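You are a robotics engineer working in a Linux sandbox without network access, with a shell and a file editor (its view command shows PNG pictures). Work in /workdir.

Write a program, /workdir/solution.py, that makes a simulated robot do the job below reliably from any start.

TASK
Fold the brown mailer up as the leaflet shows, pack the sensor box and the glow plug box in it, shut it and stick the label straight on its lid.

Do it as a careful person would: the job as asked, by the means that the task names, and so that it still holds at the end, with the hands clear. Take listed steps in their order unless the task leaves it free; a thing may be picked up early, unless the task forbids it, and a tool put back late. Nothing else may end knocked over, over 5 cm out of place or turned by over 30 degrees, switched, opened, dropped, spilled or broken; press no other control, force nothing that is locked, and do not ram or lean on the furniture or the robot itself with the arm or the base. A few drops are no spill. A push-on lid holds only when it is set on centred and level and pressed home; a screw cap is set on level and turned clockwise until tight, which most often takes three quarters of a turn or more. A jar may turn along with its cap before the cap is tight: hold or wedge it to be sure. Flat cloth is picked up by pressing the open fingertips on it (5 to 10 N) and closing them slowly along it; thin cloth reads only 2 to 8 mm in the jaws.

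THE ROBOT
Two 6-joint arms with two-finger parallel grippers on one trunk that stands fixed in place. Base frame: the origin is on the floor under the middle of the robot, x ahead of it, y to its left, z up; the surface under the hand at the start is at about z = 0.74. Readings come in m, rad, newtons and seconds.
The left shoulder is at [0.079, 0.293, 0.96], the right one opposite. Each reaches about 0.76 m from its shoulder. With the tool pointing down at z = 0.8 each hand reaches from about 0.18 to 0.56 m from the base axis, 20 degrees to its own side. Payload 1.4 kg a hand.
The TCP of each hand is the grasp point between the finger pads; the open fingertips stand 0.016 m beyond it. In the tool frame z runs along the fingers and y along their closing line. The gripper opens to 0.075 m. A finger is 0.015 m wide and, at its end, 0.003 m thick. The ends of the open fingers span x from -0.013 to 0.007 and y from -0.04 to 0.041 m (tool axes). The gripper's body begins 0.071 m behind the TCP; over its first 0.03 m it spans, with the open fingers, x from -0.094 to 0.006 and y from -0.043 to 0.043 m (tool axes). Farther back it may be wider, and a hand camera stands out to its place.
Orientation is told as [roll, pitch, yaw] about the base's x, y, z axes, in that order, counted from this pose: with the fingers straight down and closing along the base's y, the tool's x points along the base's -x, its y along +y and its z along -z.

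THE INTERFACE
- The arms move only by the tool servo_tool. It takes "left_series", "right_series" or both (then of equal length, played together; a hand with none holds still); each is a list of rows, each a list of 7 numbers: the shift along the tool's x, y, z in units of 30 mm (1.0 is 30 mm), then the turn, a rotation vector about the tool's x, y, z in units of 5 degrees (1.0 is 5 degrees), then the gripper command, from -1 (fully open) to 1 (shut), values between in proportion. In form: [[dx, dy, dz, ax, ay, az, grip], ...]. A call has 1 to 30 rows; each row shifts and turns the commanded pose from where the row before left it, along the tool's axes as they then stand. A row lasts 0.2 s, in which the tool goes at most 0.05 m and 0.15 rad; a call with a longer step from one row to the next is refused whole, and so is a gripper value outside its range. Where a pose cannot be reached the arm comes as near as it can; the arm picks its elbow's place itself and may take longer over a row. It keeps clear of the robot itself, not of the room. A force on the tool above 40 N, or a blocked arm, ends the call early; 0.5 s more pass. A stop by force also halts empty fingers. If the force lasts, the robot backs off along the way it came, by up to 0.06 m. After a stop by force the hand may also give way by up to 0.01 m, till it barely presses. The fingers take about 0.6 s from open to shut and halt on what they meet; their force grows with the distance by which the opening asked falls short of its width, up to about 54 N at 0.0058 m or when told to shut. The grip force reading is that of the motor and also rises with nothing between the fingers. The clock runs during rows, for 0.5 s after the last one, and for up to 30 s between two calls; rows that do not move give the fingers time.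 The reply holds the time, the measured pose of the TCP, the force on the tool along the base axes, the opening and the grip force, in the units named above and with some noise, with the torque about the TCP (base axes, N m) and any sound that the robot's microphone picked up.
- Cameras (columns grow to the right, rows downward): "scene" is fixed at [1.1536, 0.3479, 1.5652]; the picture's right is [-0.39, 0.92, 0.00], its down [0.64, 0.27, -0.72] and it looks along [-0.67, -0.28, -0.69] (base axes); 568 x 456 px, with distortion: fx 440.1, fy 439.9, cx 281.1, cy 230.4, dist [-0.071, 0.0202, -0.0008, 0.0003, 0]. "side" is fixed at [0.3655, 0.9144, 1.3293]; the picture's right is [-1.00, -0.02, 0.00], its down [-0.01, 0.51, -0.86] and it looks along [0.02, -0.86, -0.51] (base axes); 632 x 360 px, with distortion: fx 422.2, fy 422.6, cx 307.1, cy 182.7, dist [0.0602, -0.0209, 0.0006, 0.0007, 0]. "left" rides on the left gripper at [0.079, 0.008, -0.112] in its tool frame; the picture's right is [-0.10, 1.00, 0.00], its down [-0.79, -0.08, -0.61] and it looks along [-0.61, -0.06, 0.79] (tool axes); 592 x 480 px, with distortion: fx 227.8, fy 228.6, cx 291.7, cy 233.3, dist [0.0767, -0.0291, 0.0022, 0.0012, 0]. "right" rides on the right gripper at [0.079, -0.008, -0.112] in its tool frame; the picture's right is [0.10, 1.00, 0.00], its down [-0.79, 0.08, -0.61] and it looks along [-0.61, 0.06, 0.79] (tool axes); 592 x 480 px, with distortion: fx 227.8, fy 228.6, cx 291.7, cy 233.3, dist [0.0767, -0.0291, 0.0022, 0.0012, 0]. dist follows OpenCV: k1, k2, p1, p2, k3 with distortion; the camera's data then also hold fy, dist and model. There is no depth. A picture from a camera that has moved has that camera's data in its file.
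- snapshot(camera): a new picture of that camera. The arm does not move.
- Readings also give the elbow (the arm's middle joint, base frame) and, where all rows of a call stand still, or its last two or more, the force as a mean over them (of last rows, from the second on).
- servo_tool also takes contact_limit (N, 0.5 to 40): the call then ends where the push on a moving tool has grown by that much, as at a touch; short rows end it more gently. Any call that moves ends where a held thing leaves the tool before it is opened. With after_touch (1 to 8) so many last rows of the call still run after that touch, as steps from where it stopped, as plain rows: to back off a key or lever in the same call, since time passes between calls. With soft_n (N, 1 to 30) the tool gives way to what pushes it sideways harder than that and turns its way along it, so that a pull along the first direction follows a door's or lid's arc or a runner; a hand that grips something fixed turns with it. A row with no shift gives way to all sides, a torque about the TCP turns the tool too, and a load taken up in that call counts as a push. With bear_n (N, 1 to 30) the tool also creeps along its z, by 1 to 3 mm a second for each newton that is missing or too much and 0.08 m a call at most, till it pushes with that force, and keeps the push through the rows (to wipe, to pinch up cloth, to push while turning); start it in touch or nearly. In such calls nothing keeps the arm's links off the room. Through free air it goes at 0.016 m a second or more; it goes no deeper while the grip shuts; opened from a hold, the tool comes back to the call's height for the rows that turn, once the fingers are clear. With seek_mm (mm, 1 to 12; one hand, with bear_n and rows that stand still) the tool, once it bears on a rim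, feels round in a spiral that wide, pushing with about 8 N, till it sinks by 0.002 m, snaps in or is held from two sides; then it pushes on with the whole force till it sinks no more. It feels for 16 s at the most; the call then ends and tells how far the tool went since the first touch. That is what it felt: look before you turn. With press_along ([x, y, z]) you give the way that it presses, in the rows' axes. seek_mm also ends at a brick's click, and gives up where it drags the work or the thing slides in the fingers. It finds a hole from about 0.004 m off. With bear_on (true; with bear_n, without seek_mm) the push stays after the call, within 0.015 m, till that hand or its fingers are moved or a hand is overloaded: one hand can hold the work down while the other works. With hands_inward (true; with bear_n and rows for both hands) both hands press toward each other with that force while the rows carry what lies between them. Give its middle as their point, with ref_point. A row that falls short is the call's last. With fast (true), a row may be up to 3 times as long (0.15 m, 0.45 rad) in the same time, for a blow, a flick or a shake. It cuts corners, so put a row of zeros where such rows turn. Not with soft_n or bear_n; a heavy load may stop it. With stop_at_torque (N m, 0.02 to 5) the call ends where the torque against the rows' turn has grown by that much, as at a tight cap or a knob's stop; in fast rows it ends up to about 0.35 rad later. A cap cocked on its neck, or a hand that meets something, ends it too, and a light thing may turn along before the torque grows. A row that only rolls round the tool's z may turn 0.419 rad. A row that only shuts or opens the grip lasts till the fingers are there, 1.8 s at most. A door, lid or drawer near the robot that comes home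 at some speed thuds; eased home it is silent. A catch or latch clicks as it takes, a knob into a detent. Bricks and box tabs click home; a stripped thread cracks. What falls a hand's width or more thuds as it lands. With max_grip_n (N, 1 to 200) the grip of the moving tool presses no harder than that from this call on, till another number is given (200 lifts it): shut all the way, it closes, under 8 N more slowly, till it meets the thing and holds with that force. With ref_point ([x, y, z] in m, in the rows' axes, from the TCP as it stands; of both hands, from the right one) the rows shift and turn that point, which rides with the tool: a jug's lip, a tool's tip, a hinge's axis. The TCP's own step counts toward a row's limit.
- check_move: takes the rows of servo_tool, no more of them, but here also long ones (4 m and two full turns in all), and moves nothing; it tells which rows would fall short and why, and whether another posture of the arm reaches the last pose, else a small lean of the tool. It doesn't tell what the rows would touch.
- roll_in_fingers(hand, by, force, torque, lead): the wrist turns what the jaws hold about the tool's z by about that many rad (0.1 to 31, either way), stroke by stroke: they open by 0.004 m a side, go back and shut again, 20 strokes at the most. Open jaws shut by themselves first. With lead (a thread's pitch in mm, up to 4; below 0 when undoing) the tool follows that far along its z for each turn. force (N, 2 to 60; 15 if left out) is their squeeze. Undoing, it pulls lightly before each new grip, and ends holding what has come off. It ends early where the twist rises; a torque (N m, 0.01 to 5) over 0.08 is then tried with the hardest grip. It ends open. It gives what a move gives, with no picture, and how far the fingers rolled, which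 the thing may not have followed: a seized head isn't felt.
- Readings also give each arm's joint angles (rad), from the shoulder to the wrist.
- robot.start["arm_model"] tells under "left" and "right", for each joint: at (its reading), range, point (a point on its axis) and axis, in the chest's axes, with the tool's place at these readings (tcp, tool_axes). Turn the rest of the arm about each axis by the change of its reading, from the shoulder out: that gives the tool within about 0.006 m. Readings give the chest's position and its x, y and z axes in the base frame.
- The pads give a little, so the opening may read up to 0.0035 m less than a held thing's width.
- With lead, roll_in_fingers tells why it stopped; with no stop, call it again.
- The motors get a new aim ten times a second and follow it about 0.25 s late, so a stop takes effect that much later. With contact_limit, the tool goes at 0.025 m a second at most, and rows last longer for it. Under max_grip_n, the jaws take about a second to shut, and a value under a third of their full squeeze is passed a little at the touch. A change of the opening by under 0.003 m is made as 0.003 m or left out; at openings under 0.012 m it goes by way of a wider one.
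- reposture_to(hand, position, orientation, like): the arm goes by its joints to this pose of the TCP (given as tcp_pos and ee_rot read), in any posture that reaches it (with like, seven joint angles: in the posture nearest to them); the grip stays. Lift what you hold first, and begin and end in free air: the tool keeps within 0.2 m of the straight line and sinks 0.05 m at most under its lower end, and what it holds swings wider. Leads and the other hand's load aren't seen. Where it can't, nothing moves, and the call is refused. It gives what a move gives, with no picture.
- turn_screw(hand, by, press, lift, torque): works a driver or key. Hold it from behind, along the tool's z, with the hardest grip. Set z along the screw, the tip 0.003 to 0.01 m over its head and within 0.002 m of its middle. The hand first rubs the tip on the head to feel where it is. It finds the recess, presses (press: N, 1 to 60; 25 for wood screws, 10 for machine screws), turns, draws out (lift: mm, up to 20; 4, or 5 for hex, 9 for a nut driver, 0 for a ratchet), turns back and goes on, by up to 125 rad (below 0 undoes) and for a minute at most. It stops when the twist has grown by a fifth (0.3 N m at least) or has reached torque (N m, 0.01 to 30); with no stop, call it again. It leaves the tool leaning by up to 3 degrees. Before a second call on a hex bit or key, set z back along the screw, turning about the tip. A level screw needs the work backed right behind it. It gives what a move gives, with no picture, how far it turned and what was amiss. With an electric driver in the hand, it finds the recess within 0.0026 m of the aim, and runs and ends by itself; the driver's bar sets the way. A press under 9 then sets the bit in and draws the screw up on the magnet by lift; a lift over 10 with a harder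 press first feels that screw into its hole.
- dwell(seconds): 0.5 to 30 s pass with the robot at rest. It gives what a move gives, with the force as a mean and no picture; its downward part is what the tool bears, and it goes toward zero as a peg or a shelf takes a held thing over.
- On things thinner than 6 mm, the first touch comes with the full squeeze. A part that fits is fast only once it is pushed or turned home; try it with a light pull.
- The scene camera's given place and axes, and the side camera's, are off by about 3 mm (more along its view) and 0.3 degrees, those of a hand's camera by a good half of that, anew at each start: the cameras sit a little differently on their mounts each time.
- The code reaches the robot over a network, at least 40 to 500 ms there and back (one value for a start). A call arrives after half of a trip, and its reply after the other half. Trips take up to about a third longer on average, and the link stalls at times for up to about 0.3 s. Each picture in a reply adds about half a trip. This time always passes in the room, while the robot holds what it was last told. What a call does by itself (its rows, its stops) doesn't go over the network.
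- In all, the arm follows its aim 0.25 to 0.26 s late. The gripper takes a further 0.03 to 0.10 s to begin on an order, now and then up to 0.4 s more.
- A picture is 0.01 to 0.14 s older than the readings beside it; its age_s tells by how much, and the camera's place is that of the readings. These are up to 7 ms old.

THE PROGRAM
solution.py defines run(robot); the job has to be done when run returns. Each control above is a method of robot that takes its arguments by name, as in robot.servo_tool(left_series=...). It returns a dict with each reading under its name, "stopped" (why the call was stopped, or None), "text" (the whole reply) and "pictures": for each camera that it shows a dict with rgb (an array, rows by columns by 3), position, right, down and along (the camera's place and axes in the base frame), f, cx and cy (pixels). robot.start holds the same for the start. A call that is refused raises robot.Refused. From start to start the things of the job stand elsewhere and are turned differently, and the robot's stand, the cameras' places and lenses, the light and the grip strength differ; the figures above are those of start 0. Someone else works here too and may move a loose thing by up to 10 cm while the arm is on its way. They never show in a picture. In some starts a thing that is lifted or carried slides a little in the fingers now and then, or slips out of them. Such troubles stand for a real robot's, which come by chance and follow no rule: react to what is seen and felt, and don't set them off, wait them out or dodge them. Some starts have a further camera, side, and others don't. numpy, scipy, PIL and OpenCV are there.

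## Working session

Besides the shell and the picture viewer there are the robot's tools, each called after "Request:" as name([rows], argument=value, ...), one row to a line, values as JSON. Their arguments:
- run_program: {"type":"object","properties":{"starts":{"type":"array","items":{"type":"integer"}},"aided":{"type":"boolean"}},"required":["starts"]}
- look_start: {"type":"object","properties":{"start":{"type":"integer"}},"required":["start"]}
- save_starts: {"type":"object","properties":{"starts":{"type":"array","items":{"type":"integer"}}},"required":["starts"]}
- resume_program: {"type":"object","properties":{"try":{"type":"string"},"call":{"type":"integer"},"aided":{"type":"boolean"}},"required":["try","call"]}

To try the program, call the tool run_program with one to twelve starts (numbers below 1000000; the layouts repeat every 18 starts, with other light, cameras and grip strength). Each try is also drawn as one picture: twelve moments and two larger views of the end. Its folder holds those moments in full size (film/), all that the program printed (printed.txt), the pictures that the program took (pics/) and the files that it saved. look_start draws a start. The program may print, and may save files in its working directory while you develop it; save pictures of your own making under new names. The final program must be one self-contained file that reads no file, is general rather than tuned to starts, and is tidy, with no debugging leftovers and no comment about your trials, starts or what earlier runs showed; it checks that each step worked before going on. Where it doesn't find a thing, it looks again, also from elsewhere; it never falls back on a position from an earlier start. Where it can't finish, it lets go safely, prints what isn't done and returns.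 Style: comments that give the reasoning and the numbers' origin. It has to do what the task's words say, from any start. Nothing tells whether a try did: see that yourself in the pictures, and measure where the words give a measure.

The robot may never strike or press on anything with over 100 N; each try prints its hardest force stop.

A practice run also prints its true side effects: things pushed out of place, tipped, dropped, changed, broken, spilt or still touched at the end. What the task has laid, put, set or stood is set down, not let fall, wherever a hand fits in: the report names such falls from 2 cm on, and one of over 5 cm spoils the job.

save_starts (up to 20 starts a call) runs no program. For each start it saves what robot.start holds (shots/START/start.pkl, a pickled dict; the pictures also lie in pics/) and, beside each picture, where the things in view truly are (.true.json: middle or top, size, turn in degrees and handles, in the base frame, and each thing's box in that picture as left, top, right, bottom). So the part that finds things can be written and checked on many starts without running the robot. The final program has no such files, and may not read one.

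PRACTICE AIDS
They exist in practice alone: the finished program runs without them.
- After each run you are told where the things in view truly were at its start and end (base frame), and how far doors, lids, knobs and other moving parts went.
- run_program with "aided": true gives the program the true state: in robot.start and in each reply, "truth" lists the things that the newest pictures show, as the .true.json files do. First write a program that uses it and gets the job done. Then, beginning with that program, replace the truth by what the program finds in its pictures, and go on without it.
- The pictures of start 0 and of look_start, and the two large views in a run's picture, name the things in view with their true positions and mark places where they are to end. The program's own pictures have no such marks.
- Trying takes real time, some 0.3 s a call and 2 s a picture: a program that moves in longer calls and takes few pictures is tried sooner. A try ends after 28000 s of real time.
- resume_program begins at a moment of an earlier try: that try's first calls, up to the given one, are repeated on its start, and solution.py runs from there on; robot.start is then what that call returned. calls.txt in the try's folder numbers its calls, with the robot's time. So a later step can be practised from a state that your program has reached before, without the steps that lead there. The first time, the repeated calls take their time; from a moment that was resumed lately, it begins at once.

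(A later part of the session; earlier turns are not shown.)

Request:
resume_program(try="016_start5", call=47, aided=true)

```text
start 5: the program ran to its end; ended at 224 s after 73 calls; force stops 0; side effects: none; picture: runs/021_start5/film.png
truly, at the start (base frame, m): brown mailer middle [0.344, 0.004, 0.741], turned -88.0 degrees; sensor box middle [0.43, 0.476, 0.75], turned -87.0 degrees; brown mailer inside top [0.348, 0.004, 0.743], turned -88.0 degrees; glow plug box middle [0.455, 0.292, 0.749], turned 173.0 degrees; label middle [0.396, -0.409, 0.815], turned -106.0 degrees; brown mailer left inner wall middle [0.337, 0.204, 0.741], turned to 0.0 degrees (shut 90.0, open 0.0); brown mailer left wall top middle [0.338, 0.168, 0.741], turned to 0.0 degrees (shut 90.0, open 0.0); brown mailer front wall middle [0.257, 0.001, 0.741], turned to 0.0 degrees (shut 90.0, open 0.0); brown mailer right front ear middle [0.261, -0.113, 0.741], turned to -0.0 degrees (shut 90.0, open 0.0); brown mailer left outer wall middle [0.34, 0.131, 0.741], turned to -0.0 degrees (shut 90.0, open 0.0); brown mailer right outer wall middle [0.348, -0.123, 0.741], turned to -0.0 degrees (shut 90.0, open 0.0); brown mailer left front ear middle [0.254, 0.115, 0.741], turned to -0.0 degrees (shut 90.0, open 0.0); brown mailer left back ear middle [0.426, 0.12, 0.741], turned to 0.0 degrees (shut 90.0, open 0.0); brown mailer right wall top middle [0.349, -0.16, 0.741], turned to 0.0 degrees (shut 90.0, open 0.0); brown mailer right inner wall middle [0.35, -0.196, 0.741], turned to 0.0 degrees (shut 90.0, open 0.0); brown mailer back wall middle [0.431, 0.007, 0.741], turned to -0.0 degrees (shut 90.0, open 0.0)
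truly, at the end (base frame, m): brown mailer middle [0.385, 0.005, 0.742], turned -88.0 degrees; sensor box middle [0.43, 0.476, 0.75], turned -87.0 degrees; brown mailer inside top [0.389, 0.005, 0.743], turned -88.0 degrees; glow plug box middle [0.455, 0.292, 0.749], turned 173.0 degrees; label middle [0.396, -0.409, 0.815], turned -106.0 degrees; brown mailer front wall middle [0.314, 0.003, 0.77], turned to 60.2 degrees (shut 90.0, open 0.0); brown mailer right front ear middle [0.318, -0.111, 0.769], turned to 0.0 degrees (shut 90.0, open 0.0); brown mailer right outer wall middle [0.388, -0.122, 0.742], turned to 0.4 degrees (shut 90.0, open 0.0); brown mailer right wall top middle [0.389, -0.159, 0.742], turned to 0.0 degrees (shut 90.0, open 0.0); brown mailer back wall middle [0.473, 0.007, 0.741], turned to 0.0 degrees (shut 90.0, open 0.0); brown mailer right back ear middle [0.474, -0.107, 0.742], turned to 1.0 degrees (shut 90.0, open 0.0); brown mailer left front ear middle [0.312, 0.117, 0.769], turned to 0.0 degrees (shut 90.0, open 0.0); brown mailer right inner wall middle [0.39, -0.195, 0.742], turned to 0.0 degrees (shut 90.0, open 0.0); brown mailer left outer wall middle [0.382, 0.132, 0.742], turned to 0.0 degrees (shut 90.0, open 0.0); brown mailer left inner wall middle [0.38, 0.205, 0.742], turned to -0.0 degrees (shut 90.0, open 0.0); brown mailer left wall top middle [0.381, 0.168, 0.742], turned to -0.0 degrees (shut 90.0, open 0.0)
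truly, parts that move: brown mailer left inner wall turns from 90 (shut) to 0 (open) degrees: 0 at the start, 0 to 0 on the way, -0 at the end; brown mailer left wall top turns from 90 (shut) to 0 (open) degrees: 0 at the start, 0 to 0 on the way, -0 at the end; brown mailer front wall turns from 90 (shut) to 0 (open) degrees: 0 at the start, 0 to 106.2 on the way, 60.2 at the end; brown mailer right front ear turns from 90 (shut) to 0 (open) degrees: -0 at the start, -0 to -0 on the way, 0 at the end; brown mailer left outer wall turns from 90 (shut) to 0 (open) degrees: -0 at the start, -0 to 1.2 on the way, 0 at the end; brown mailer right outer wall turns from 90 (shut) to 0 (open) degrees: -0 at the start, -0 to 1.8 on the way, 0.4 at the end; brown mailer left front ear turns from 90 (shut) to 0 (open) degrees: -0 at the start, -0 to -0 on the way, 0 at the end; brown mailer left back ear turns from 90 (shut) to 0 (open) degrees: 0 at the start, 0 to 0 on the way, 0 at the end
6]  right at [ 47.2 -87.3   1.1] off [ 2.2 -5.  -3. ] F [-1.2 -0.7 22. ] w 67.5
[70 t=140]  right at [ 45.6 -76.1  18.1] off [ 0.6 -0.3 -4.5] F [ 2.3 -3.2 21.5] w 61.2
[71 t=140]  | front wall=54 | mailer ([0.381, 0.005, 0.741], -88.0, 0)
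[74 t=144]  | front wall=24 | mailer ([0.38, 0.005, 0.742], -88.0, 0)
[77 t=148]  right at [ 46.2 -89.4   1.4] off [ 1.2 -8.1 -2.6] F [-1.9  0.7 21.2] w 71.8
[78 t=154]  right at [ 45.9 -87.5   1.1] off [ 0.9 -6.1 -2.9] F [-1.9 -0.2 21.4] w 65.5
[79 t=157]  right at [ 44.4 -75.5  17.9] off [-0.6 -0.4 -4.2] F [ 1.9 -3.  19.9] w 59.7
[80 t=157]  | front wall=58 | mailer ([0.38, 0.005, 0.741], -88.0, 0)
[83 t=161]  | front wall=27 | mailer ([0.38, 0.005, 0.742], -88.0, 0)
== ckpt front2 call 83 t=161
[84 t=163]  right at [ 47.6 -90.6   2.6] off [  2.6 -10.7   0.4] F [-1.9  0.3  9.5] w 59.7
[85 t=164]  right at [ 48.5 -90.    6.6] off [  3.5 -17.6   3.8] F [ 0.1 -6.6 13.6] w 46.0
[86 t=165]  right at [ 46.7 -80.5  14.6] off [  1.7 -15.6  11.2] F [-1.6 -4.8 17.1] w 32.8
[87 t=167]  right at [ 47.  -73.2  30.2] off [  2.  -15.7  25.4] F [-0.2 -7.7 24.5] w 19.1
[88 t=168]  right at [ 47.3 -62.9  36.8] off [  2.3 -10.4  32. ] F [-0.5 -6.6 26.3] w 12.5
[90 t=169]  | front wall=86 | mailer ([0.396, 0.005, 0.741], -90.0, 0)
[93 t=172]  right at [ 44.2 -43.2  40.4] off [-0.8 10.8 34.4] F [ 0.8 -1.3 24.2] w 2.7
[94 t=172]  | front wall=86 | mailer ([0.396, 0.005, 0.741], -90.0, 0)
[97 t=176] free | front wall=48 | mailer ([0.406, 0.006, 0.742], -89.0, 0)
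[100 t=180]  right at [ 44.2 -48.    2.8] off [-0.8  4.8 -3.1] F [ 3.1 -4.4  7.4] w 2.3
[101 t=180]  | front wall=101 | mailer ([0.386, 0.008, 0.741], -89.0, 0)
[104 t=184] free | front wall=54 right back ear=1 | mailer ([0.393, 0.007, 0.742], -88.0, 0)
[107 t=189]  right at [ 42.6 -32.4   7.7] off [-2.4 19.7  2.1] F [ 1.8 -4.4  8.7] w 2.3
[108 t=189]  | front wall=104 back wall=2 right back ear=1 | mailer ([0.401, 0.01, 0.744], -88.0, 2)
[111 t=193] free | front wall=57 right back ear=1 | mailer ([0.39, 0.006, 0.742], -88.0, 0)
[114 t=198]  right at [ 42.2 -29.5  19.2] off [-2.8 21.9 14. ] F [ 0.5 -4.1 13.7] w 2.7
[115 t=198]  | front wall=106 left outer wall=1 right outer wall=2 back wall=9 right back ear=1 | mailer ([0.401, 0.01, 0.75], -88.0, 9)
[118 t=202] free | front wall=60 right back ear=1 | mailer ([0.385, 0.005, 0.742], -88.0, 0)
[120 t=224]  | front wall=60 right back ear=1 | mailer ([0.385, 0.005, 0.742], -88.0, 0)
== ckpt front3 call 120 t=224
== ckpt end call 120 t=224
```

```bash
cd /workdir && ls . src dev runs tmp && wc -l src/*.py dev/*.py && cat src/10_base.py src/20_kin.py src/25_shape.py src/30_mailer.py
```

```text
.:
dev
pics
runs
shots
solution.py
src
start0
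tmp

dev:
base0.py
build.py
e1.py
e2.py
e3.py
e4.py
e5.py
fit0.py
harness.py
kin.py
lib.py
mont.py
off.py
show.py
vis0.py

runs:
002_start16
003_start16
004_start16
004_start4
005_start5
006_start5
007_start5
008_start5
009_start5
010_start5
011_start5
012_start5
013_start5
014_start5
015_start5
016_start5
017_start5
018_start5
019_start5
020_start5
021_start5

src:
10_base.py
20_kin.py
25_shape.py
30_mailer.py
40_vision.py
50_rig.py

tmp:
004_start16.pkl
004_start4.pkl
a.png
an1.py
an2.py
an3.py
an4.py
an5.py
avg.png
avg.py
b.png
m0.png
m1.png
mont.py
t1.py
t2.py
t3.py
t4.py
t5.py
t6.py
truth.py
   80 src/10_base.py
   87 src/20_kin.py
   51 src/25_shape.py
   85 src/30_mailer.py
  308 src/40_vision.py
  180 src/50_rig.py
   57 dev/base0.py
   11 dev/build.py
   23 dev/e1.py
   27 dev/e2.py
   17 dev/e3.py
   32 dev/e4.py
   26 dev/e5.py
   56 dev/fit0.py
   66 dev/harness.py
   36 dev/kin.py
   25 dev/lib.py
   10 dev/mont.py
   38 dev/off.py
   15 dev/show.py
   15 dev/vis0.py
 1245 total
import cv2
import numpy as np
from scipy.ndimage import map_coordinates
from scipy.spatial.transform import Rotation

HANDS = ("left", "right")
TABLE = 0.740                      # height of the table top, from the robot's description
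X, Y, Z = np.eye(3)
DOWN = np.diag([-1.0, 1.0, -1.0])  # tool axes at roll = pitch = yaw = 0
rad, deg = np.radians, np.degrees


class Failed(Exception):
    """A step could not be done; the text says which."""


# ------------------------------------------------------------------ geometry

def unit(v):
    v = np.asarray(v, float)
    return v / np.maximum(np.linalg.norm(v, axis=-1, keepdims=True), 1e-12)


def turn(w):
    """Rotation matrix of a rotation vector."""
    return cv2.Rodrigues(np.asarray(w, float))[0]


def turn_of(R):
    """Rotation vector of a rotation matrix."""
    return Rotation.from_matrix(R).as_rotvec()


def pose(p=(0, 0, 0), R=None):
    T = np.eye(4)
    T[:3, 3] = p
    if R is not None:
        T[:3, :3] = R
    return T


def about(point, w):
    """The rigid motion that turns by the rotation vector w about a point."""
    R = turn(w)
    return pose(point - R @ point, R)


def inverse(T):
    return pose(-T[:3, :3].T @ T[:3, 3], T[:3, :3].T)


def apply(T, P):
    return np.asarray(P, float) @ T[:3, :3].T + T[:3, 3]


def shifted(T, d):
    return pose(T[:3, 3] + d, T[:3, :3])


def between(A, B, t):
    """The pose a share t of the way from A to B."""
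    R = A[:3, :3] @ turn(t * turn_of(A[:3, :3].T @ B[:3, :3]))
    return pose(A[:3, 3] + t * (B[:3, 3] - A[:3, 3]), R)


def gap(A, B):
    """Distance and angle between two poses."""
    return np.linalg.norm(A[:3, 3] - B[:3, 3]), np.linalg.norm(turn_of(A[:3, :3].T @ B[:3, :3]))


def heading(a):
    return np.array([np.cos(a), np.sin(a), 0.0])


def wrap(a, period=2 * np.pi):
    return (a + period / 2) % period - period / 2


def mm(*v):
    return np.array(v, float) / 1000


# ------------------------------------------------------------------ kinematics

JOINTS = [0, 1, 3, 4, 5, 6]        # the third of the seven listed joints is fixed
TIP = pose([0, 0, 0.016])          # fingertips in the tool frame; all hand poses below are of this point
LINK_KG = np.array([0, 1.2, 0.8, 0.4, 0.35, 0.8])   # rough masses, only to give the sag its shape

# What separates an arm's readings from where it truly is, with the spread expected of each term:
# joint zero errors, tilt and shift of the arm's foot, sag of joints 2 to 5 per N m of gravity
# load, and the seat of the hand camera (turn, shift).
ARM_SPREAD = np.r_[[0.012, 0.025, 0.03, 0.045, 0.03, 0.03], [0.02, 0.02, 0.001], [0.005] * 3,
                   [0.001, 0.003, 0.015, 0.015], [0.004] * 3, [0.0018] * 3]
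NO_ERROR = np.zeros(len(ARM_SPREAD))


class Chain:
    """One arm as a chain of six turning joints, from robot.start["arm_model"]."""

    def __init__(self, model, chest):
        self.at = np.array(model["at"])[JOINTS]
        self.range = np.array(model["range"])[JOINTS]
        self.point = np.array(model["point"])[JOINTS] + chest
        self.axis = unit(np.array(model["axis"])[JOINTS])
        axes = Rotation.from_matrix(np.array(model["tool_axes"]).T).as_matrix()
        self.tool = pose(np.array(model["tcp"]) + chest, axes) @ TIP
        self.rest_load = self.load(self.at)

    def links(self, q):
        """Fingertip pose, and a point and the direction of each joint's axis."""
        R, t = np.eye(3), np.zeros(3)
        points, axes = np.empty((6, 3)), np.empty((6, 3))
        for i in range(6):
            points[i], axes[i] = R @ self.point[i] + t, R @ self.axis[i]
            R = R @ turn(self.axis[i] * (q[i] - self.at[i]))
            t = points[i] - R @ self.point[i]
        return pose(t, R) @ self.tool, points, axes

    def load(self, q):
        """Gravity's torque on each joint."""
        T, points, axes = self.links(q)
        centres = np.vstack([points[1:], apply(T, [-0.044, 0, -0.135])])
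        moment = np.cumsum((LINK_KG[:, None] * centres)[::-1], 0)[::-1]
        lever = moment - np.cumsum(LINK_KG[::-1])[::-1, None] * points
        return 9.8 * (axes[:, 1] * lever[:, 0] - axes[:, 0] * lever[:, 1])

    def offsets(self, q, error):
        sag = np.r_[0, error[12:16], 0] * (self.load(q) - self.rest_load)
        return error[:6] + sag

    def foot(self, error):
        return shifted(about(self.point[0], error[6:9]), error[9:12])

    def tip(self, q, error=None):
        """Fingertip pose at joint readings q: as read, or the true one if the errors are given."""
        if error is None:
            return self.links(q)[0]
        return self.foot(error) @ self.links(q + self.offsets(q, error))[0]

    def jacobian(self, q):
        T, points, axes = self.links(q)
        return T, np.vstack([np.cross(axes, T[:3, 3] - points).T, axes.T])

    def solve(self, goal, q, error=None):
        """Joint readings near q that put the fingertip at goal, and how far they miss (m)."""
        q, offset = np.array(q, float), np.zeros(6)
        if error is not None:
            goal = inverse(self.foot(error)) @ goal
        weight = np.array([1, 1, 1, 0.2, 0.2, 0.2])   # 0.2 m, about the hand's length, weighs a radian
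        for i in range(40):
            if error is not None and i in (0, 2, 6, 15):
                offset = self.offsets(q, error)
            T, J = self.jacobian(q + offset)
            miss = weight * np.r_[goal[:3, 3] - T[:3, 3], turn_of(goal[:3, :3] @ T[:3, :3].T)]
            if np.linalg.norm(miss) < 3e-5:
                break
            J = weight[:, None] * J
            step = np.linalg.solve(J.T @ J + 1e-4 * np.eye(6), J.T @ miss)
            new = np.clip(q + step * min(1, 0.5 / np.abs(step).max()), *self.range.T)
            if np.abs(new - q).max() < 1e-4:
                break
            q = new
        return q, np.linalg.norm(miss)

    def margin(self, q):
        """Radians left to the nearest joint end."""
        return min((q - self.range[:, 0]).min(), (self.range[:, 1] - q).min())


# ------------------------------------------------------------------ the robot's shape

def _hand_balls():
    """Balls (x, y, z, radius in mm, from the fingertips) that fill a hand with its fingers shut.

    The outline was measured in pictures that one hand took of the other.
    """
    balls = [(2, 0, -5, 5), (-1, 0, -17, 9), (-1, 0, -33, 12), (-20, 0, -33, 10), (-38, 0, -50, 11)]
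    balls += [(x, y, -55, 13) for x in (-1, -20) for y in (-7, 7)]                       # fingers
    balls += [(x, y, -83, 17) for x in (-80, -55, -28, -3) for y in (-31, -10, 10, 31)]  # slide plate
    balls += [(x, y, -66, 10) for x in (-86, -65) for y in (-14, 14)] + [(-82, 0, -110, 17)]
    balls += [(-44, 0, z, 31) for z in (-120, -145, -170)]                               # wrist
    balls += [(x, 0, -137, 7) for x in (0, 20, 40, 60)] + [(86, 0, -136, 19)]            # camera on its stalk
    return np.array(balls, float) / 1000


HAND_BALLS = _hand_balls()
BEAM = np.array([[-0.08, -0.435, 0.807], [0.163, 0.435, 0.857]])     # the trunk's cross beam, two corners


def arm_balls(chain, q, error=None, width=0.0):
    """Centres and radii of balls that fill an arm from the elbow on."""
    if error is not None:
        q = q + chain.offsets(q, error)
    T, points, axes = chain.links(q)
    hand = HAND_BALLS.copy()
    if width:
        fingers = hand[:9]
        hand = np.vstack([fingers + [0, width / 2, 0, 0], fingers - [0, width / 2, 0, 0], hand[9:]])
    hub = points[4] + axes[4] * ((apply(T, [-0.044, 0, 0]) - points[4]) @ axes[4])
    out = unit(points[4] - hub)
    arm = [(p, 0.034) for p in np.linspace(points[2], points[3], 9)]
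    arm += [(hub + out * d, 0.033) for d in (0, 0.03, 0.055)] + [((hub + points[3]) / 2, 0.033)]
    centres = np.vstack([apply(T, hand[:, :3]), [p for p, _ in arm]])
    if error is not None:
        centres = apply(chain.foot(error), centres)
    return centres, np.r_[hand[:, 3], [r for _, r in arm]]


def apart(a, b):
    """The gap between two sets of balls."""
    return (np.linalg.norm(a[0][:, None] - b[0], axis=2) - a[1][:, None] - b[1]).min()


def off_box(balls, corners, frame=None):
    """The gap between a set of balls and a box, given by two corners in a frame."""
    centres = balls[0] if frame is None else apply(inverse(frame), balls[0])
    outside = np.maximum(corners[0] - centres, centres - corners[1])
    return (np.linalg.norm(np.maximum(outside, 0), axis=1) + np.minimum(outside.max(1), 0) - balls[1]).min()


# ------------------------------------------------------------------ the mailer's shape
# Measured on rectified pictures of the flat blank, in mm. The mailer's frame has its origin under
# the middle of the floor panel, x along the front wall to the right and y toward the lid.

CARD = 0.0028                      # thickness
SIDE_X, TOP_X, INNER_X, END_X = 93.4, 160.2, 167.1, 231.5   # creases and end of a side wall
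EAR_X, EAR_END, WING_X = 90.0, 139.5, 82.0
WALL_Y, LID_Y, TUCK_Y, TUCK_END, FRONT_END = 54.0, 121.0, 225.2, 286.0, 120.3


def _panels():
    """name: (parent, point on the crease, crease axis, outline)."""
    def whole(half):
        return half + [(-x, y) for x, y in half[::-1]]

    corner = [(57 + 20 * np.cos(a), 265.8 + 20 * np.sin(a)) for a in rad([0, 22, 45, 68, 90])]
    ear = [(EAR_X, 58), (EAR_END, 59), (EAR_END, 102), (116, 117), (EAR_X, 118)]
    panels = {
        "floor": (None, (0, 0), X, whole([(SIDE_X, -WALL_Y), (SIDE_X, WALL_Y)])),
        "front": ("floor", (0, -WALL_Y), -X,
                  whole([(0.1, -109.5), (8, -112.5), (11, -FRONT_END), (EAR_X, -FRONT_END), (EAR_X, -WALL_Y)])),
        "back": ("floor", (0, WALL_Y), X, whole([(EAR_X, WALL_Y), (EAR_X, LID_Y)])),
        "lid": ("back", (0, LID_Y), X, whole([(WING_X, LID_Y), (WING_X, TUCK_Y)])),
        "tuck": ("lid", (0, TUCK_Y), X, whole([(77, TUCK_Y)] + corner)),
    }
    sided = {
        "front ear": ("front", EAR_X, [(x, -y) for x, y in ear]),
        "back ear": ("back", EAR_X, ear),
        "wing": ("lid", WING_X, [(WING_X, 123.5), (95, 125.5), (105, 131), (120, 143.6), (EAR_END, 167.5),
                                 (EAR_END, 198), (WING_X, 219.3)]),
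        "outer": ("floor", SIDE_X, [(SIDE_X, -55.2), (TOP_X, -55.2), (TOP_X, 55.2), (SIDE_X, 55.2)]),
        "top": ("outer", TOP_X, [(TOP_X, -51.5), (INNER_X, -51.3), (INNER_X, 51.3), (TOP_X, 51.5)]),
        "inner": ("top", INNER_X, [(INNER_X, -51.3), (END_X, -48), (END_X, 48), (INNER_X, 51.3)]),
    }
    for side, s in (("left", -1), ("right", 1)):
        for name, (parent, x, outline) in sided.items():
            parent = parent if parent in panels else f"{side} {parent}"
            panels[f"{side} {name}"] = (parent, (s * x, 0), -s * Y, [(s * a, b) for a, b in outline])
    return {name: (parent, mm(*point, CARD * 500), axis, np.array(outline) / 1000)
            for name, (parent, point, axis, outline) in panels.items()}


PANELS = _panels()
NAMES = list(PANELS)
CREASES = NAMES[1:]
SIDE = {"left": -1, "right": 1}    # sign of x in the mailer's frame


def _rim(step=0.006):
    """Points along every panel's outline: panel number, place and outward normal, all unfolded."""
    owner, place, normal = [], [], []
    for k, name in enumerate(NAMES):
        outline = PANELS[name][3]
        way = np.sign(cv2.contourArea(outline.astype(np.float32), oriented=True))
        for a, b in zip(outline, np.roll(outline, -1, 0)):
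            n = int(round(np.linalg.norm(b - a) / step))
            for t in (np.arange(n) + 0.5) / max(n, 1):
                owner.append(k)
                place.append([*(a + t * (b - a)), CARD / 2])
                normal.append(way * unit([b[1] - a[1], a[0] - b[0], 0]))
    return np.array(owner), np.array(place), np.array(normal)


RIM_OWNER, RIM_PLACE, RIM_NORMAL = _rim()


def panel_poses(state):
    """Where each panel's unfolded coordinates lie. state: x, y, yaw, then the creases' angles."""
    poses = {"floor": pose([state[0], state[1], TABLE], turn(Z * state[2]))}
    for name, angle in zip(CREASES, state[3:]):
        parent, point, axis, _ = PANELS[name]
        poses[name] = poses[parent] @ about(point, axis * angle)
    return poses


def fine_outline(name, step=0.02):
    """A panel's outline with enough points to bend with a lens's distortion."""
    outline = PANELS[name][3]
    return np.vstack([np.linspace(a, b, int(np.linalg.norm(b - a) / step) + 1, endpoint=False)
                      for a, b in zip(outline, np.roll(outline, -1, 0))])


OUTLINES = {name: fine_outline(name) for name in NAMES}
```

```bash
cd /workdir && cat src/40_vision.py src/50_rig.py
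```

```text
# ------------------------------------------------------------------ pictures

class View:
    """One picture, its lens, and the camera's pose (read at first, then corrected)."""

    def __init__(self, camera, picture, joints):
        self.camera, self.joints = camera, joints
        self.rgb = np.asarray(picture["rgb"])
        self.height, self.width = self.rgb.shape[:2]
        self.focal = np.array([picture["f"], picture.get("fy", picture["f"])])
        self.centre = np.array([picture["cx"], picture["cy"]])
        self.dist = np.array(picture.get("dist", np.zeros(5)), float)
        axes = np.array([picture[k] for k in ("right", "down", "along")], float).T
        self.read = pose(picture["position"], Rotation.from_matrix(axes).as_matrix())
        self.pose = self.read
        self.jitter = np.zeros(6)
        # Logarithms turn the light's strength and a camera's colour cast into plain offsets.
        logs = np.log(self.rgb.astype(np.float32) + 6)
        self.warmth = cv2.GaussianBlur(logs[..., 0] - logs[..., 2], (0, 0), 0.7)
        self.light = cv2.GaussianBlur(logs.mean(-1), (0, 0), 0.6)

    @property
    def eye(self):
        return self.pose[:3, 3]

    def project(self, P):
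        """Pixels of base-frame points; those far outside the view land far outside the picture."""
        c = (np.asarray(P, float) - self.eye) @ self.pose[:3, :3]
        xy = c[..., :2] / np.maximum(c[..., 2:], 1e-3)
        x, y = xy[..., 0], xy[..., 1]
        r2 = x * x + y * y
        near = np.minimum(r2, 3.0)      # the distortion polynomial holds only inside the picture
        k1, k2, p1, p2, k3 = self.dist
        radial = 1 + near * (k1 + near * (k2 + near * k3))
        fade = near / np.maximum(r2, 1e-12)
        u = x * radial + fade * (2 * p1 * x * y + p2 * (r2 + 2 * x * x))
        v = y * radial + fade * (2 * p2 * x * y + p1 * (r2 + 2 * y * y))
        return np.clip(np.stack([u, v], -1) * self.focal + self.centre, -2e4, 2e4)

    def rays(self, uv):
        """Base-frame directions through pixels."""
        K = np.array([[self.focal[0], 0, self.centre[0]], [0, self.focal[1], self.centre[1]], [0, 0, 1]])
        xy = cv2.undistortPoints(np.asarray(uv, float).reshape(-1, 1, 2), K, self.dist)[:, 0]
        return unit(np.c_[xy, np.ones(len(xy))] @ self.pose[:3, :3].T)

    def on_level(self, uv, z):
        """Where the rays through pixels meet the level z."""
        d = self.rays(uv)
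        return self.eye + d * ((z - self.eye[2]) / np.minimum(d[:, 2], -1e-6))[:, None]

    def holds(self, uv, border=3):
        return ((uv[..., 0] > border) & (uv[..., 0] < self.width - 1 - border)
                & (uv[..., 1] > border) & (uv[..., 1] < self.height - 1 - border))

    @staticmethod
    def sample(image, uv, order=1):
        return map_coordinates(image, [uv[..., 1], uv[..., 0]], order=order, mode="nearest")

    def fill(self, mask, P, value=1):
        cv2.fillPoly(mask, [np.round(self.project(P) * 8).astype(np.int32)], value, shift=3)


def hidden_by_panels(poses, eye, P, owner):
    """Which of the points P lie behind a panel other than their own."""
    hidden = np.zeros(len(P), bool)
    for k, name in enumerate(NAMES):
        back = inverse(poses[name])
        e, p = apply(back, eye), apply(back, P)
        rise = p[:, 2] - e[2]
        t = (CARD / 2 - e[2]) / np.where(np.abs(rise) < 1e-9, 1e-9, rise)
        ahead = (owner != k) & (t > 0) & ((1 - t) * np.linalg.norm(p - e, axis=1) > 0.004)
        hit = (e + t[:, None] * (p - e))[:, :2]
        a = PANELS[name][3]
        b = np.roll(a, -1, 0)
        spans = (a[:, 1] > hit[:, 1:]) != (b[:, 1] > hit[:, 1:])
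        cross = a[:, 0] + (hit[:, 1:] - a[:, 1]) * (b[:, 0] - a[:, 0]) / np.where(b[:, 1] == a[:, 1], 1, b[:, 1] - a[:, 1])
        hidden |= ahead & ((spans & (hit[:, :1] < cross)).sum(1) % 2 == 1)
    return hidden


def mailer_mask(view, poses):
    mask = np.zeros((view.height, view.width), np.uint8)
    for name in NAMES:
        for z in (0, CARD):
            view.fill(mask, apply(poses[name], np.c_[OUTLINES[name], np.full(len(OUTLINES[name]), z)]))
    return cv2.morphologyEx(mask, cv2.MORPH_CLOSE, np.ones((3, 3), np.uint8))


def silhouette(view, poses):
    """Points of the model that lie on its outline in this picture, with their outward pixel directions."""
    frames = np.array([poses[name] for name in NAMES])[RIM_OWNER]
    P = np.einsum("nij,nj->ni", frames[:, :3, :3], RIM_PLACE) + frames[:, :3, 3]
    N = np.einsum("nij,nj->ni", frames[:, :3, :3], RIM_NORMAL)
    up = frames[:, :3, 2]
    uv = view.project(P)
    along = view.project(P + 1e-4 * np.cross(up, N)) - uv
    n = unit(np.c_[along[:, 1], -along[:, 0]])
    n *= np.sign(((view.project(P + 1e-4 * N) - uv) * n).sum(1))[:, None]
    # Of the card's two faces, the one that stands farther out draws the outline.
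    P = P + up * (CARD / 2) * np.sign(((view.project(P + 1e-4 * up) - uv) * n).sum(1))[:, None]
    uv = view.project(P)
    mask = mailer_mask(view, poses)
    free = view.holds(uv, 5)
    for d in (2.0, 4.0):
        free &= view.sample(mask, uv + d * n, 0) == 0
    return P[free], n[free], RIM_OWNER[free]


def find_edges(view, P, n, reach, blocked):
    """Pixel offsets along n to where brown card ends, and which of them were found."""
    steps = np.arange(-reach - 3, reach + 3.01, 0.5)
    line = view.project(P)[:, None] + steps[None, :, None] * n[:, None]
    warmth, light = view.sample(view.warmth, line), view.sample(view.light, line)
    usable = view.holds(line, 1) & (view.sample(blocked, line, 0) == 0)
    # Card is about 0.45 warmer than the table; the dark gripper and the shadowed floor give no edge.
    drop = (warmth[:, :-6] - warmth[:, 6:]) * usable[:, :-6] * usable[:, 6:]
    drop *= (light[:, 6:] > np.log(55)) & (light[:, :-6] > np.log(28))
    steps = steps[3:-3]
    best = np.clip(np.argmax(drop * (1 - 0.35 * np.abs(steps) / reach), 1), 3, len(steps) - 4)
    rows, window = np.arange(len(P))[:, None], best[:, None] + np.arange(-3, 4)
    peak = drop[rows[:, 0], best]
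    weight = np.maximum(drop[rows, window] - 0.5 * peak[:, None], 1e-6)
    seen = usable[:, len(usable[0]) // 2] if len(P) else np.zeros(0, bool)
    return (weight * steps[window]).sum(1) / weight.sum(1), peak > 0.17, seen


ANCESTRY = np.zeros((len(NAMES), len(CREASES)), bool)
for _k, _name in enumerate(NAMES):
    while _name != "floor":
        ANCESTRY[_k, CREASES.index(_name)] = True
        _name = PANELS[_name][0]


def twist_pose(T, twist):
    """T shifted by twist[:3] and turned in place by twist[3:]."""
    return pose(T[:3, 3] + twist[:3], turn(twist[3:]) @ T[:3, :3])


class Tracker:
    """One Kalman filter for the mailer, both arms' errors and the fixed cameras' errors.

    The mailer's outline is known, so each picture of it both finds the mailer and
    calibrates the camera that took it, and with a hand camera the arm.
    """

    def __init__(self, chains):
        self.chains = chains
        spreads = {"mailer": np.r_[0.1, 0.1, 1.0, np.full(len(CREASES), 1e-3)]}
        spreads.update({hand: ARM_SPREAD for hand in HANDS})
        spreads.update({camera: np.r_[[0.004] * 3, [rad(0.3)] * 3] for camera in ("scene", "side")})
        ends = np.cumsum([len(s) for s in spreads.values()])
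        self.part = {key: slice(end - len(s), end) for (key, s), end in zip(spreads.items(), ends)}
        self.x = np.zeros(ends[-1])
        self.cov = np.diag(np.concatenate(list(spreads.values())) ** 2)

    def __getitem__(self, key):
        return self.x[self.part[key]]

    @property
    def frame(self):
        return pose([self.x[0], self.x[1], TABLE], turn(Z * self.x[2]))

    def angle(self, crease):
        return deg(self.x[3 + CREASES.index(crease)])

    def doubt(self, crease):
        i = 3 + CREASES.index(crease)
        return deg(np.sqrt(self.cov[i, i]))

    def _forget(self, i, value, spread):
        self.x[i] = value
        self.cov[i, :] = self.cov[:, i] = 0
        self.cov[i, i] = spread ** 2

    def expect(self, crease, angle, spread):
        """Start afresh on a crease that has been worked on (degrees)."""
        self._forget(3 + CREASES.index(crease), rad(angle), rad(spread))

    def expect_place(self, place, spread, turn_spread):
        for i, s in enumerate((spread, spread, turn_spread)):
            self._forget(i, place[i], s)

    def loosen(self, spread, turn_spread):
        """The mailer may have slid by about this much."""
        self.cov[:3, :3] += np.diag([spread, spread, turn_spread]) ** 2

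    def camera_pose(self, view, error=None):
        error = self[view.camera] if error is None else error
        if view.camera not in HANDS:
            return twist_pose(view.read, error)
        chain, q = self.chains[view.camera], view.joints[view.camera]
        seat = inverse(chain.tip(q)) @ view.read
        return chain.tip(q, error) @ twist_pose(seat, np.r_[error[19:22], error[16:19]])

    def place(self, view):
        view.pose = twist_pose(self.camera_pose(view), view.jitter)

    def _camera_slope(self, view):
        """How the camera's pose changes with each of its error terms."""
        error = self[view.camera]
        T = self.camera_pose(view)
        moved = [self.camera_pose(view, error + 1e-5 * e) for e in np.eye(len(error))]
        return np.array([np.r_[M[:3, 3] - T[:3, 3], turn_of(M[:3, :3] @ T[:3, :3].T)] for M in moved]).T / 1e-5

    def robot_mask(self, view):
        """Pixels that the arms may cover, drawn as rows of discs along their links."""
        mask = np.zeros((view.height, view.width), np.uint8)
        for hand in HANDS:
            if hand == view.camera:
                continue
            chain, q = self.chains[hand], view.joints[hand]
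            points, T = chain.links(q)[1], chain.tip(q, self[hand])
            wrist, palm = apply(T, [-0.044, 0, -0.17]), apply(T, [-0.044, 0, -0.10])
            rods = [(points[0], points[2], 0.055), (points[2], points[3], 0.055), (points[3], points[4], 0.05),
                    (points[4], wrist, 0.045), (wrist, palm, 0.045)]
            for a, b, radius in rods:
                P = np.linspace(a, b, 12)
                depth = (P - view.eye) @ view.pose[:3, 2]
                for uv, d in zip(view.project(P), depth):
                    if d > 0.05 and view.holds(uv, -150):
                        cv2.circle(mask, tuple(uv.astype(int)), int(view.focal[0] * radius / d), 1, -1)
        return mask

    def _slopes(self, view, poses, P, n, owner):
        """Change of each point's pixel along n with the mailer's state and with the camera's pose."""
        uv = view.project(P)
        g = np.stack([((view.project(P + 1e-5 * e) - uv) * n).sum(1) for e in (X, Y, Z)], 1) / 1e-5
        moment = np.cross(P, g)
        columns = [g[:, 0], g[:, 1], (moment - np.cross(poses["floor"][:3, 3], g))[:, 2]]
        for i, name in enumerate(CREASES):
            point, axis = apply(poses[name], PANELS[name][1]), poses[name][:3, :3] @ PANELS[name][2]
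            columns.append((moment - np.cross(point, g)) @ axis * ANCESTRY[owner, i])
        return np.array(columns).T, -np.c_[g, moment - np.cross(view.eye, g)]

    def update(self, views, reaches=(12, 8, 5, 3, 3)):
        """Fit everything to the outline in these pictures, searching that many pixels round by round.

        Returns the share of the expected outline that was found in place.
        """
        prior, information = self.x.copy(), np.linalg.inv(self.cov)
        slope = [self._camera_slope(view) for view in views]
        blocked = []
        for view in views:
            self.place(view)
            blocked.append(self.robot_mask(view))
        # Play in the joints leaves each hand picture about 0.6 mm and 0.1 degrees off the arm's model.
        play = {True: np.r_[[0.0006] * 3, [rad(0.1)] * 3], False: np.r_[[0.0002] * 3, [rad(0.02)] * 3]}
        size, count = len(self.x), len(views)
        for reach in reaches:
            poses, found = panel_poses(self["mailer"]), []
            for view, mask in zip(views, blocked):
                self.place(view)
                P, n, owner = silhouette(view, poses)
                offset, good, seen = find_edges(view, P, n, reach, mask)
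                by_mailer, by_camera = self._slopes(view, poses, P, n, owner)
                J = np.zeros((len(P), size + 6 * count))
                J[:, self.part["mailer"]] = by_mailer
                J[:, self.part[view.camera]] = by_camera @ slope[len(found)]
                J[:, size + 6 * len(found):][:, :6] = by_camera
                found.append((J, offset, good, seen, owner))
            J, offset, good, seen, owner = (np.concatenate(part) for part in zip(*found))
            known = np.diag(np.r_[np.zeros(size), np.concatenate([play[v.camera in HANDS] for v in views]) ** -2.0])
            known[:size, :size] = information
            away = np.r_[self.x - prior, np.concatenate([view.jitter for view in views])]
            step, rest = np.zeros(len(away)), offset
            for _ in range(4):
                # Neighbouring points share their errors, so each counts as 1.2 px, not its true 0.3 px.
                weight = good / (1 + (rest / max(0.7, reach / 4)) ** 2) / max(1.2, reach / 3) ** 2
                normal = (J.T * weight) @ J + known
                step = np.linalg.solve(normal, (J.T * weight) @ offset - known @ away)
                rest = offset - J @ step
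            self.x += step[:size]
            for view, jitter in zip(views, step[size:].reshape(-1, 6)):
                view.jitter = view.jitter + jitter
        self.cov = np.linalg.inv(normal)[:size, :size]
        for view in views:
            self.place(view)
        return (good & (np.abs(rest) < 1.5)).sum() / max(1, (good | seen).sum())


def find_blank(views, tracker):
    """Rough x, y and yaw of the flat blank: its outline is slid and turned over a map of brown."""
    cell, cells = 0.005, 260
    origin = np.array([-0.15, -0.65])
    grid = np.stack(np.meshgrid(*[origin[i] + cell * np.arange(cells) for i in (0, 1)]), -1)
    level = np.dstack([grid, np.full(grid.shape[:2], TABLE + CARD)])
    votes = np.zeros(grid.shape[:2], np.float32)
    for view in views:
        tracker.place(view)
        uv = view.project(level)
        light, warmth = view.sample(view.light, uv), view.sample(view.warmth, uv)
        usable = view.holds(uv) & (view.sample(tracker.robot_mask(view), uv, 0) == 0)
        table = usable & (light > np.percentile(light[usable], 75))
        extra = warmth - np.median(warmth[table])
        votes += usable * (light > np.median(light[table]) - 1.1) * np.clip((extra - 0.22) / 0.1, -1, 1)
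    best, half = (-np.inf,), 62
    for yaw in rad(np.arange(-180, 180, 3)):
        shape = np.zeros((2 * half + 1,) * 2, np.uint8)
        for name in NAMES:
            corners = PANELS[name][3] @ turn(Z * yaw)[:2, :2].T / cell + half
            cv2.fillPoly(shape, [np.round(corners * 8).astype(np.int32)], 1, shift=3)
        pattern = 2.0 * shape - cv2.dilate(shape, np.ones((9, 9), np.uint8))
        score = cv2.matchTemplate(votes, pattern.astype(np.float32), cv2.TM_CCORR)
        row, column = np.unravel_index(np.argmax(score), score.shape)
        best = max(best, (score[row, column] / shape.sum(), *(origin + cell * (np.array([column, row]) + half)), yaw))
    return np.array(best[1:]), best[0]


# ------------------------------------------------------------------ moving the arms

OPEN, SHUT = -1.0, 1.0
FULL_OPENING = 0.075
ROWS_PER_CALL, ROW_TIME = 30, 0.2
# Friction keeps each joint this far behind its aim (rad), so the aim is led by as much.
LAG = np.array([0.003, 0.012, 0.010, 0.006, 0.006, 0.006])
# N m per rad between a joint and its aim, from pressing on the table and reading the force.
STIFFNESS = np.array([80.0, 80.0, 80.0, 10.0, 10.0, 10.0])


def opening(width):
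    """The grip command for an opening."""
    return 1 - 2 * width / FULL_OPENING


def tool(point, to_camera, lean=0.0, toward=None):
    """A fingertip pose. Upright, the fingers point down and the camera stands out along to_camera;
    from there the wrist is leant by `lean` degrees toward the level direction `toward`."""
    x = unit([to_camera[0], to_camera[1], 0])
    R = np.array([x, np.cross(-Z, x), -Z]).T
    if lean:
        R = turn(rad(lean) * np.cross(Z, unit(x if toward is None else toward))) @ R
    return pose(point, R)


class Arm:
    """What is known of one arm's command; the rows of servo_tool are steps from the last one."""

    def __init__(self, chain, joints):
        self.chain = chain
        self.grip = OPEN
        self.restart(joints)

    def restart(self, joints):
        self.q = joints.copy()              # where the joints are meant to be
        self.push = np.zeros(6)             # force and torque that the fingertips are to put on the work
        self.lead = np.zeros(6)             # against friction
        self.trim = np.zeros(6)             # against what is left, learnt from the readings
        self.aim = self.chain.tip(joints)   # the pose that the robot has been given

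    @property
    def knot(self):
        return np.r_[self.q, self.push]

    def wound(self, knot):
        """The joint aims that make the soft joints deliver a knot's force."""
        return knot[:6] + self.chain.jacobian(knot[:6])[1].T @ knot[6:] / STIFFNESS

    def row(self, knot, grip):
        """The row that leads to a knot of a path: six joint positions, a force and a torque."""
        q, self.push = knot[:6], knot[6:]
        self.lead = np.clip(self.lead + 2 * (q - self.q), -LAG, LAG)
        self.q, self.grip = q, grip
        aim = self.chain.tip(np.clip(self.wound(knot) + self.lead + self.trim, *(self.chain.range + [0.004, -0.004]).T))
        step = TIP @ inverse(self.aim) @ aim @ inverse(TIP)
        self.aim = aim
        return [*(step[:3, 3] / 0.03).tolist(), *(deg(turn_of(step[:3, :3])) / 5).tolist(), float(grip)]


class Rig:
    """The robot, moved in true base-frame poses of the fingertips."""

    def __init__(self, robot):
        self.robot, self.reading = robot, robot.start
        chest = np.array(self.reading["chest position"])
        self.chains = {hand: Chain(self.reading["arm_model"][hand], chest) for hand in HANDS}
        self.arms = {hand: Arm(self.chains[hand], self.joints(hand)) for hand in HANDS}
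        self.tracker = Tracker(self.chains)
        self.fixed_cameras = [c for c in ("scene", "side") if c in robot.start["pictures"]]

    def joints(self, hand):
        return np.array(self.reading[hand + "_joint angles"])[JOINTS]

    def width(self, hand):
        return self.reading[hand + "_gripper_width"]

    def force(self, hand):
        return np.array(self.reading[hand + "_contact_force"])

    def tip(self, hand):
        """Where the fingertips are."""
        return self.chains[hand].tip(self.joints(hand), self.tracker[hand])

    def goal(self, hand):
        """Where they were last sent."""
        return self.chains[hand].tip(self.arms[hand].q, self.tracker[hand])

    def view(self, camera, picture=None):
        picture = picture or self.robot.snapshot(camera=camera)["pictures"][camera]
        view = View(camera, picture, {hand: self.joints(hand) for hand in HANDS})
        self.tracker.place(view)
        return view

    def plan(self, hand, poses, speed, q=None):
        """Knots, a row apart, along straight lines through the poses; None if out of reach.

        A pose may come as (pose, force): the fingertips then push with that force there.
        """
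        chain, error = self.chains[hand], self.tracker[hand]
        q, pushed = (self.arms[hand].q, self.arms[hand].push) if q is None else (q, np.zeros(6))
        last, path = chain.tip(q, error), []
        for T in poses:
            T, push = T if isinstance(T, tuple) else (T, [])
            push = np.r_[push, np.zeros(6 - len(push))]
            distance, angle = gap(last, T)
            distance = max(distance, np.linalg.norm((push - pushed)[:3]) / 700)   # the arm gives about 700 N/m
            angle += 0.02 * np.linalg.norm((push - pushed)[:2])             # and the wrist 0.02 rad/N
            n = int(np.ceil(max(distance / (speed * ROW_TIME), angle / min(0.11, speed * ROW_TIME * 8), 1e-3) - 1e-6))
            for i in range(1, n + 1):
                q, miss = chain.solve(between(last, T, i / n), q, error)
                if miss > 0.003:
                    return None
                path.append(np.r_[q, pushed + (push - pushed) * i / n])
            last, pushed = T, push
        return path

    def balls(self, hand, q=None, grip=None):
        width = max(self.width(hand), 0 if grip is None else (1 - grip) / 2 * FULL_OPENING)
        return arm_balls(self.chains[hand], self.joints(hand) if q is None else q, self.tracker[hand], width)

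    def check_room(self, paths, grips):
        worst = [1, 1, 1, 1]
        for i in range(len(next(iter(paths.values())))):
            balls = {hand: self.balls(hand, paths[hand][i][:6] if hand in paths else None, grips.get(hand)) for hand in HANDS}
            aims = {hand: arm_balls(self.chains[hand], self.arms[hand].wound(paths[hand][i] if hand in paths else self.arms[hand].knot), None, self.width(hand)) for hand in HANDS}
            worst = np.minimum(worst, [apart(*balls.values()), min(off_box(balls[hand], BEAM) for hand in paths), apart(*aims.values()), min(off_box(aims[hand], BEAM) for hand in paths)])
        if min(worst[::2]) < 0.03 or min(worst[1::2]) < 0.015:
            print("   room", np.round(worst * 1000))
        if worst[0] < 0.012 or worst[1] < 0.004:
            raise Failed("the arm would touch the robot")

    def play(self, paths, grips=None, **options):
        """Runs joint paths of one or both arms together; the shorter one is stretched."""
        count, grips = max(len(path) for path in paths.values()), grips or {}
        for hand, path in paths.items():
            knots = np.vstack([self.arms[hand].knot, path])
            at = np.linspace(0, len(path), count + 1)[1:]
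            paths[hand] = np.array([np.interp(at, np.arange(len(knots)), column) for column in knots.T]).T
        self.check_room(paths, grips)
        for first in range(0, count, ROWS_PER_CALL):
            series = {hand + "_series": [self.arms[hand].row(knot, grips.get(hand, self.arms[hand].grip))
                                         for knot in path[first:first + ROWS_PER_CALL]]
                      for hand, path in paths.items()}
            self.reading = self.robot.servo_tool(**series, **options)
            short = [hand for hand in paths if any(key.startswith(hand + " hand out of reach") for key in self.reading)]
            if self.reading["stopped"] or short:
                # The robot has dropped the old command and goes on from where the arm stands.
                for hand in paths if self.reading["stopped"] else short:
                    self.arms[hand].restart(self.joints(hand))
                return False
        return True

    def move(self, hand, poses, speed=0.15, grip=None, **options):
        return self.move_both({hand: poses}, speed, None if grip is None else {hand: grip}, **options)

    def move_both(self, ways, speed=0.15, grips=None, **options):
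        paths = {hand: self.plan(hand, poses if isinstance(poses, list) else [poses], speed)
                 for hand, poses in ways.items()}
        for hand, path in paths.items():
            if path is None:
                raise Failed(f"the {hand} hand cannot reach where it has to go")
        return self.play(paths, grips, **options)

    def set_grip(self, hand, grip, **options):
        self.play({hand: [self.arms[hand].knot]}, {hand: grip}, **options)

    def settle(self, hand, tolerance=0.0015, tries=3):
        """In free air: corrects the command until the readings show the hand where it was sent."""
        arm = self.arms[hand]
        for _ in range(tries):
            distance, angle = gap(self.tip(hand), self.goal(hand))
            if distance < tolerance and angle < 0.02:
                break
            goal, now = arm.q, self.joints(hand)
            arm.trim += 0.7 * (goal - now) * (np.abs(arm.lead) > 0.9 * LAG)
            arm.q = now
            self.play({hand: [np.r_[goal, arm.push]]})
```

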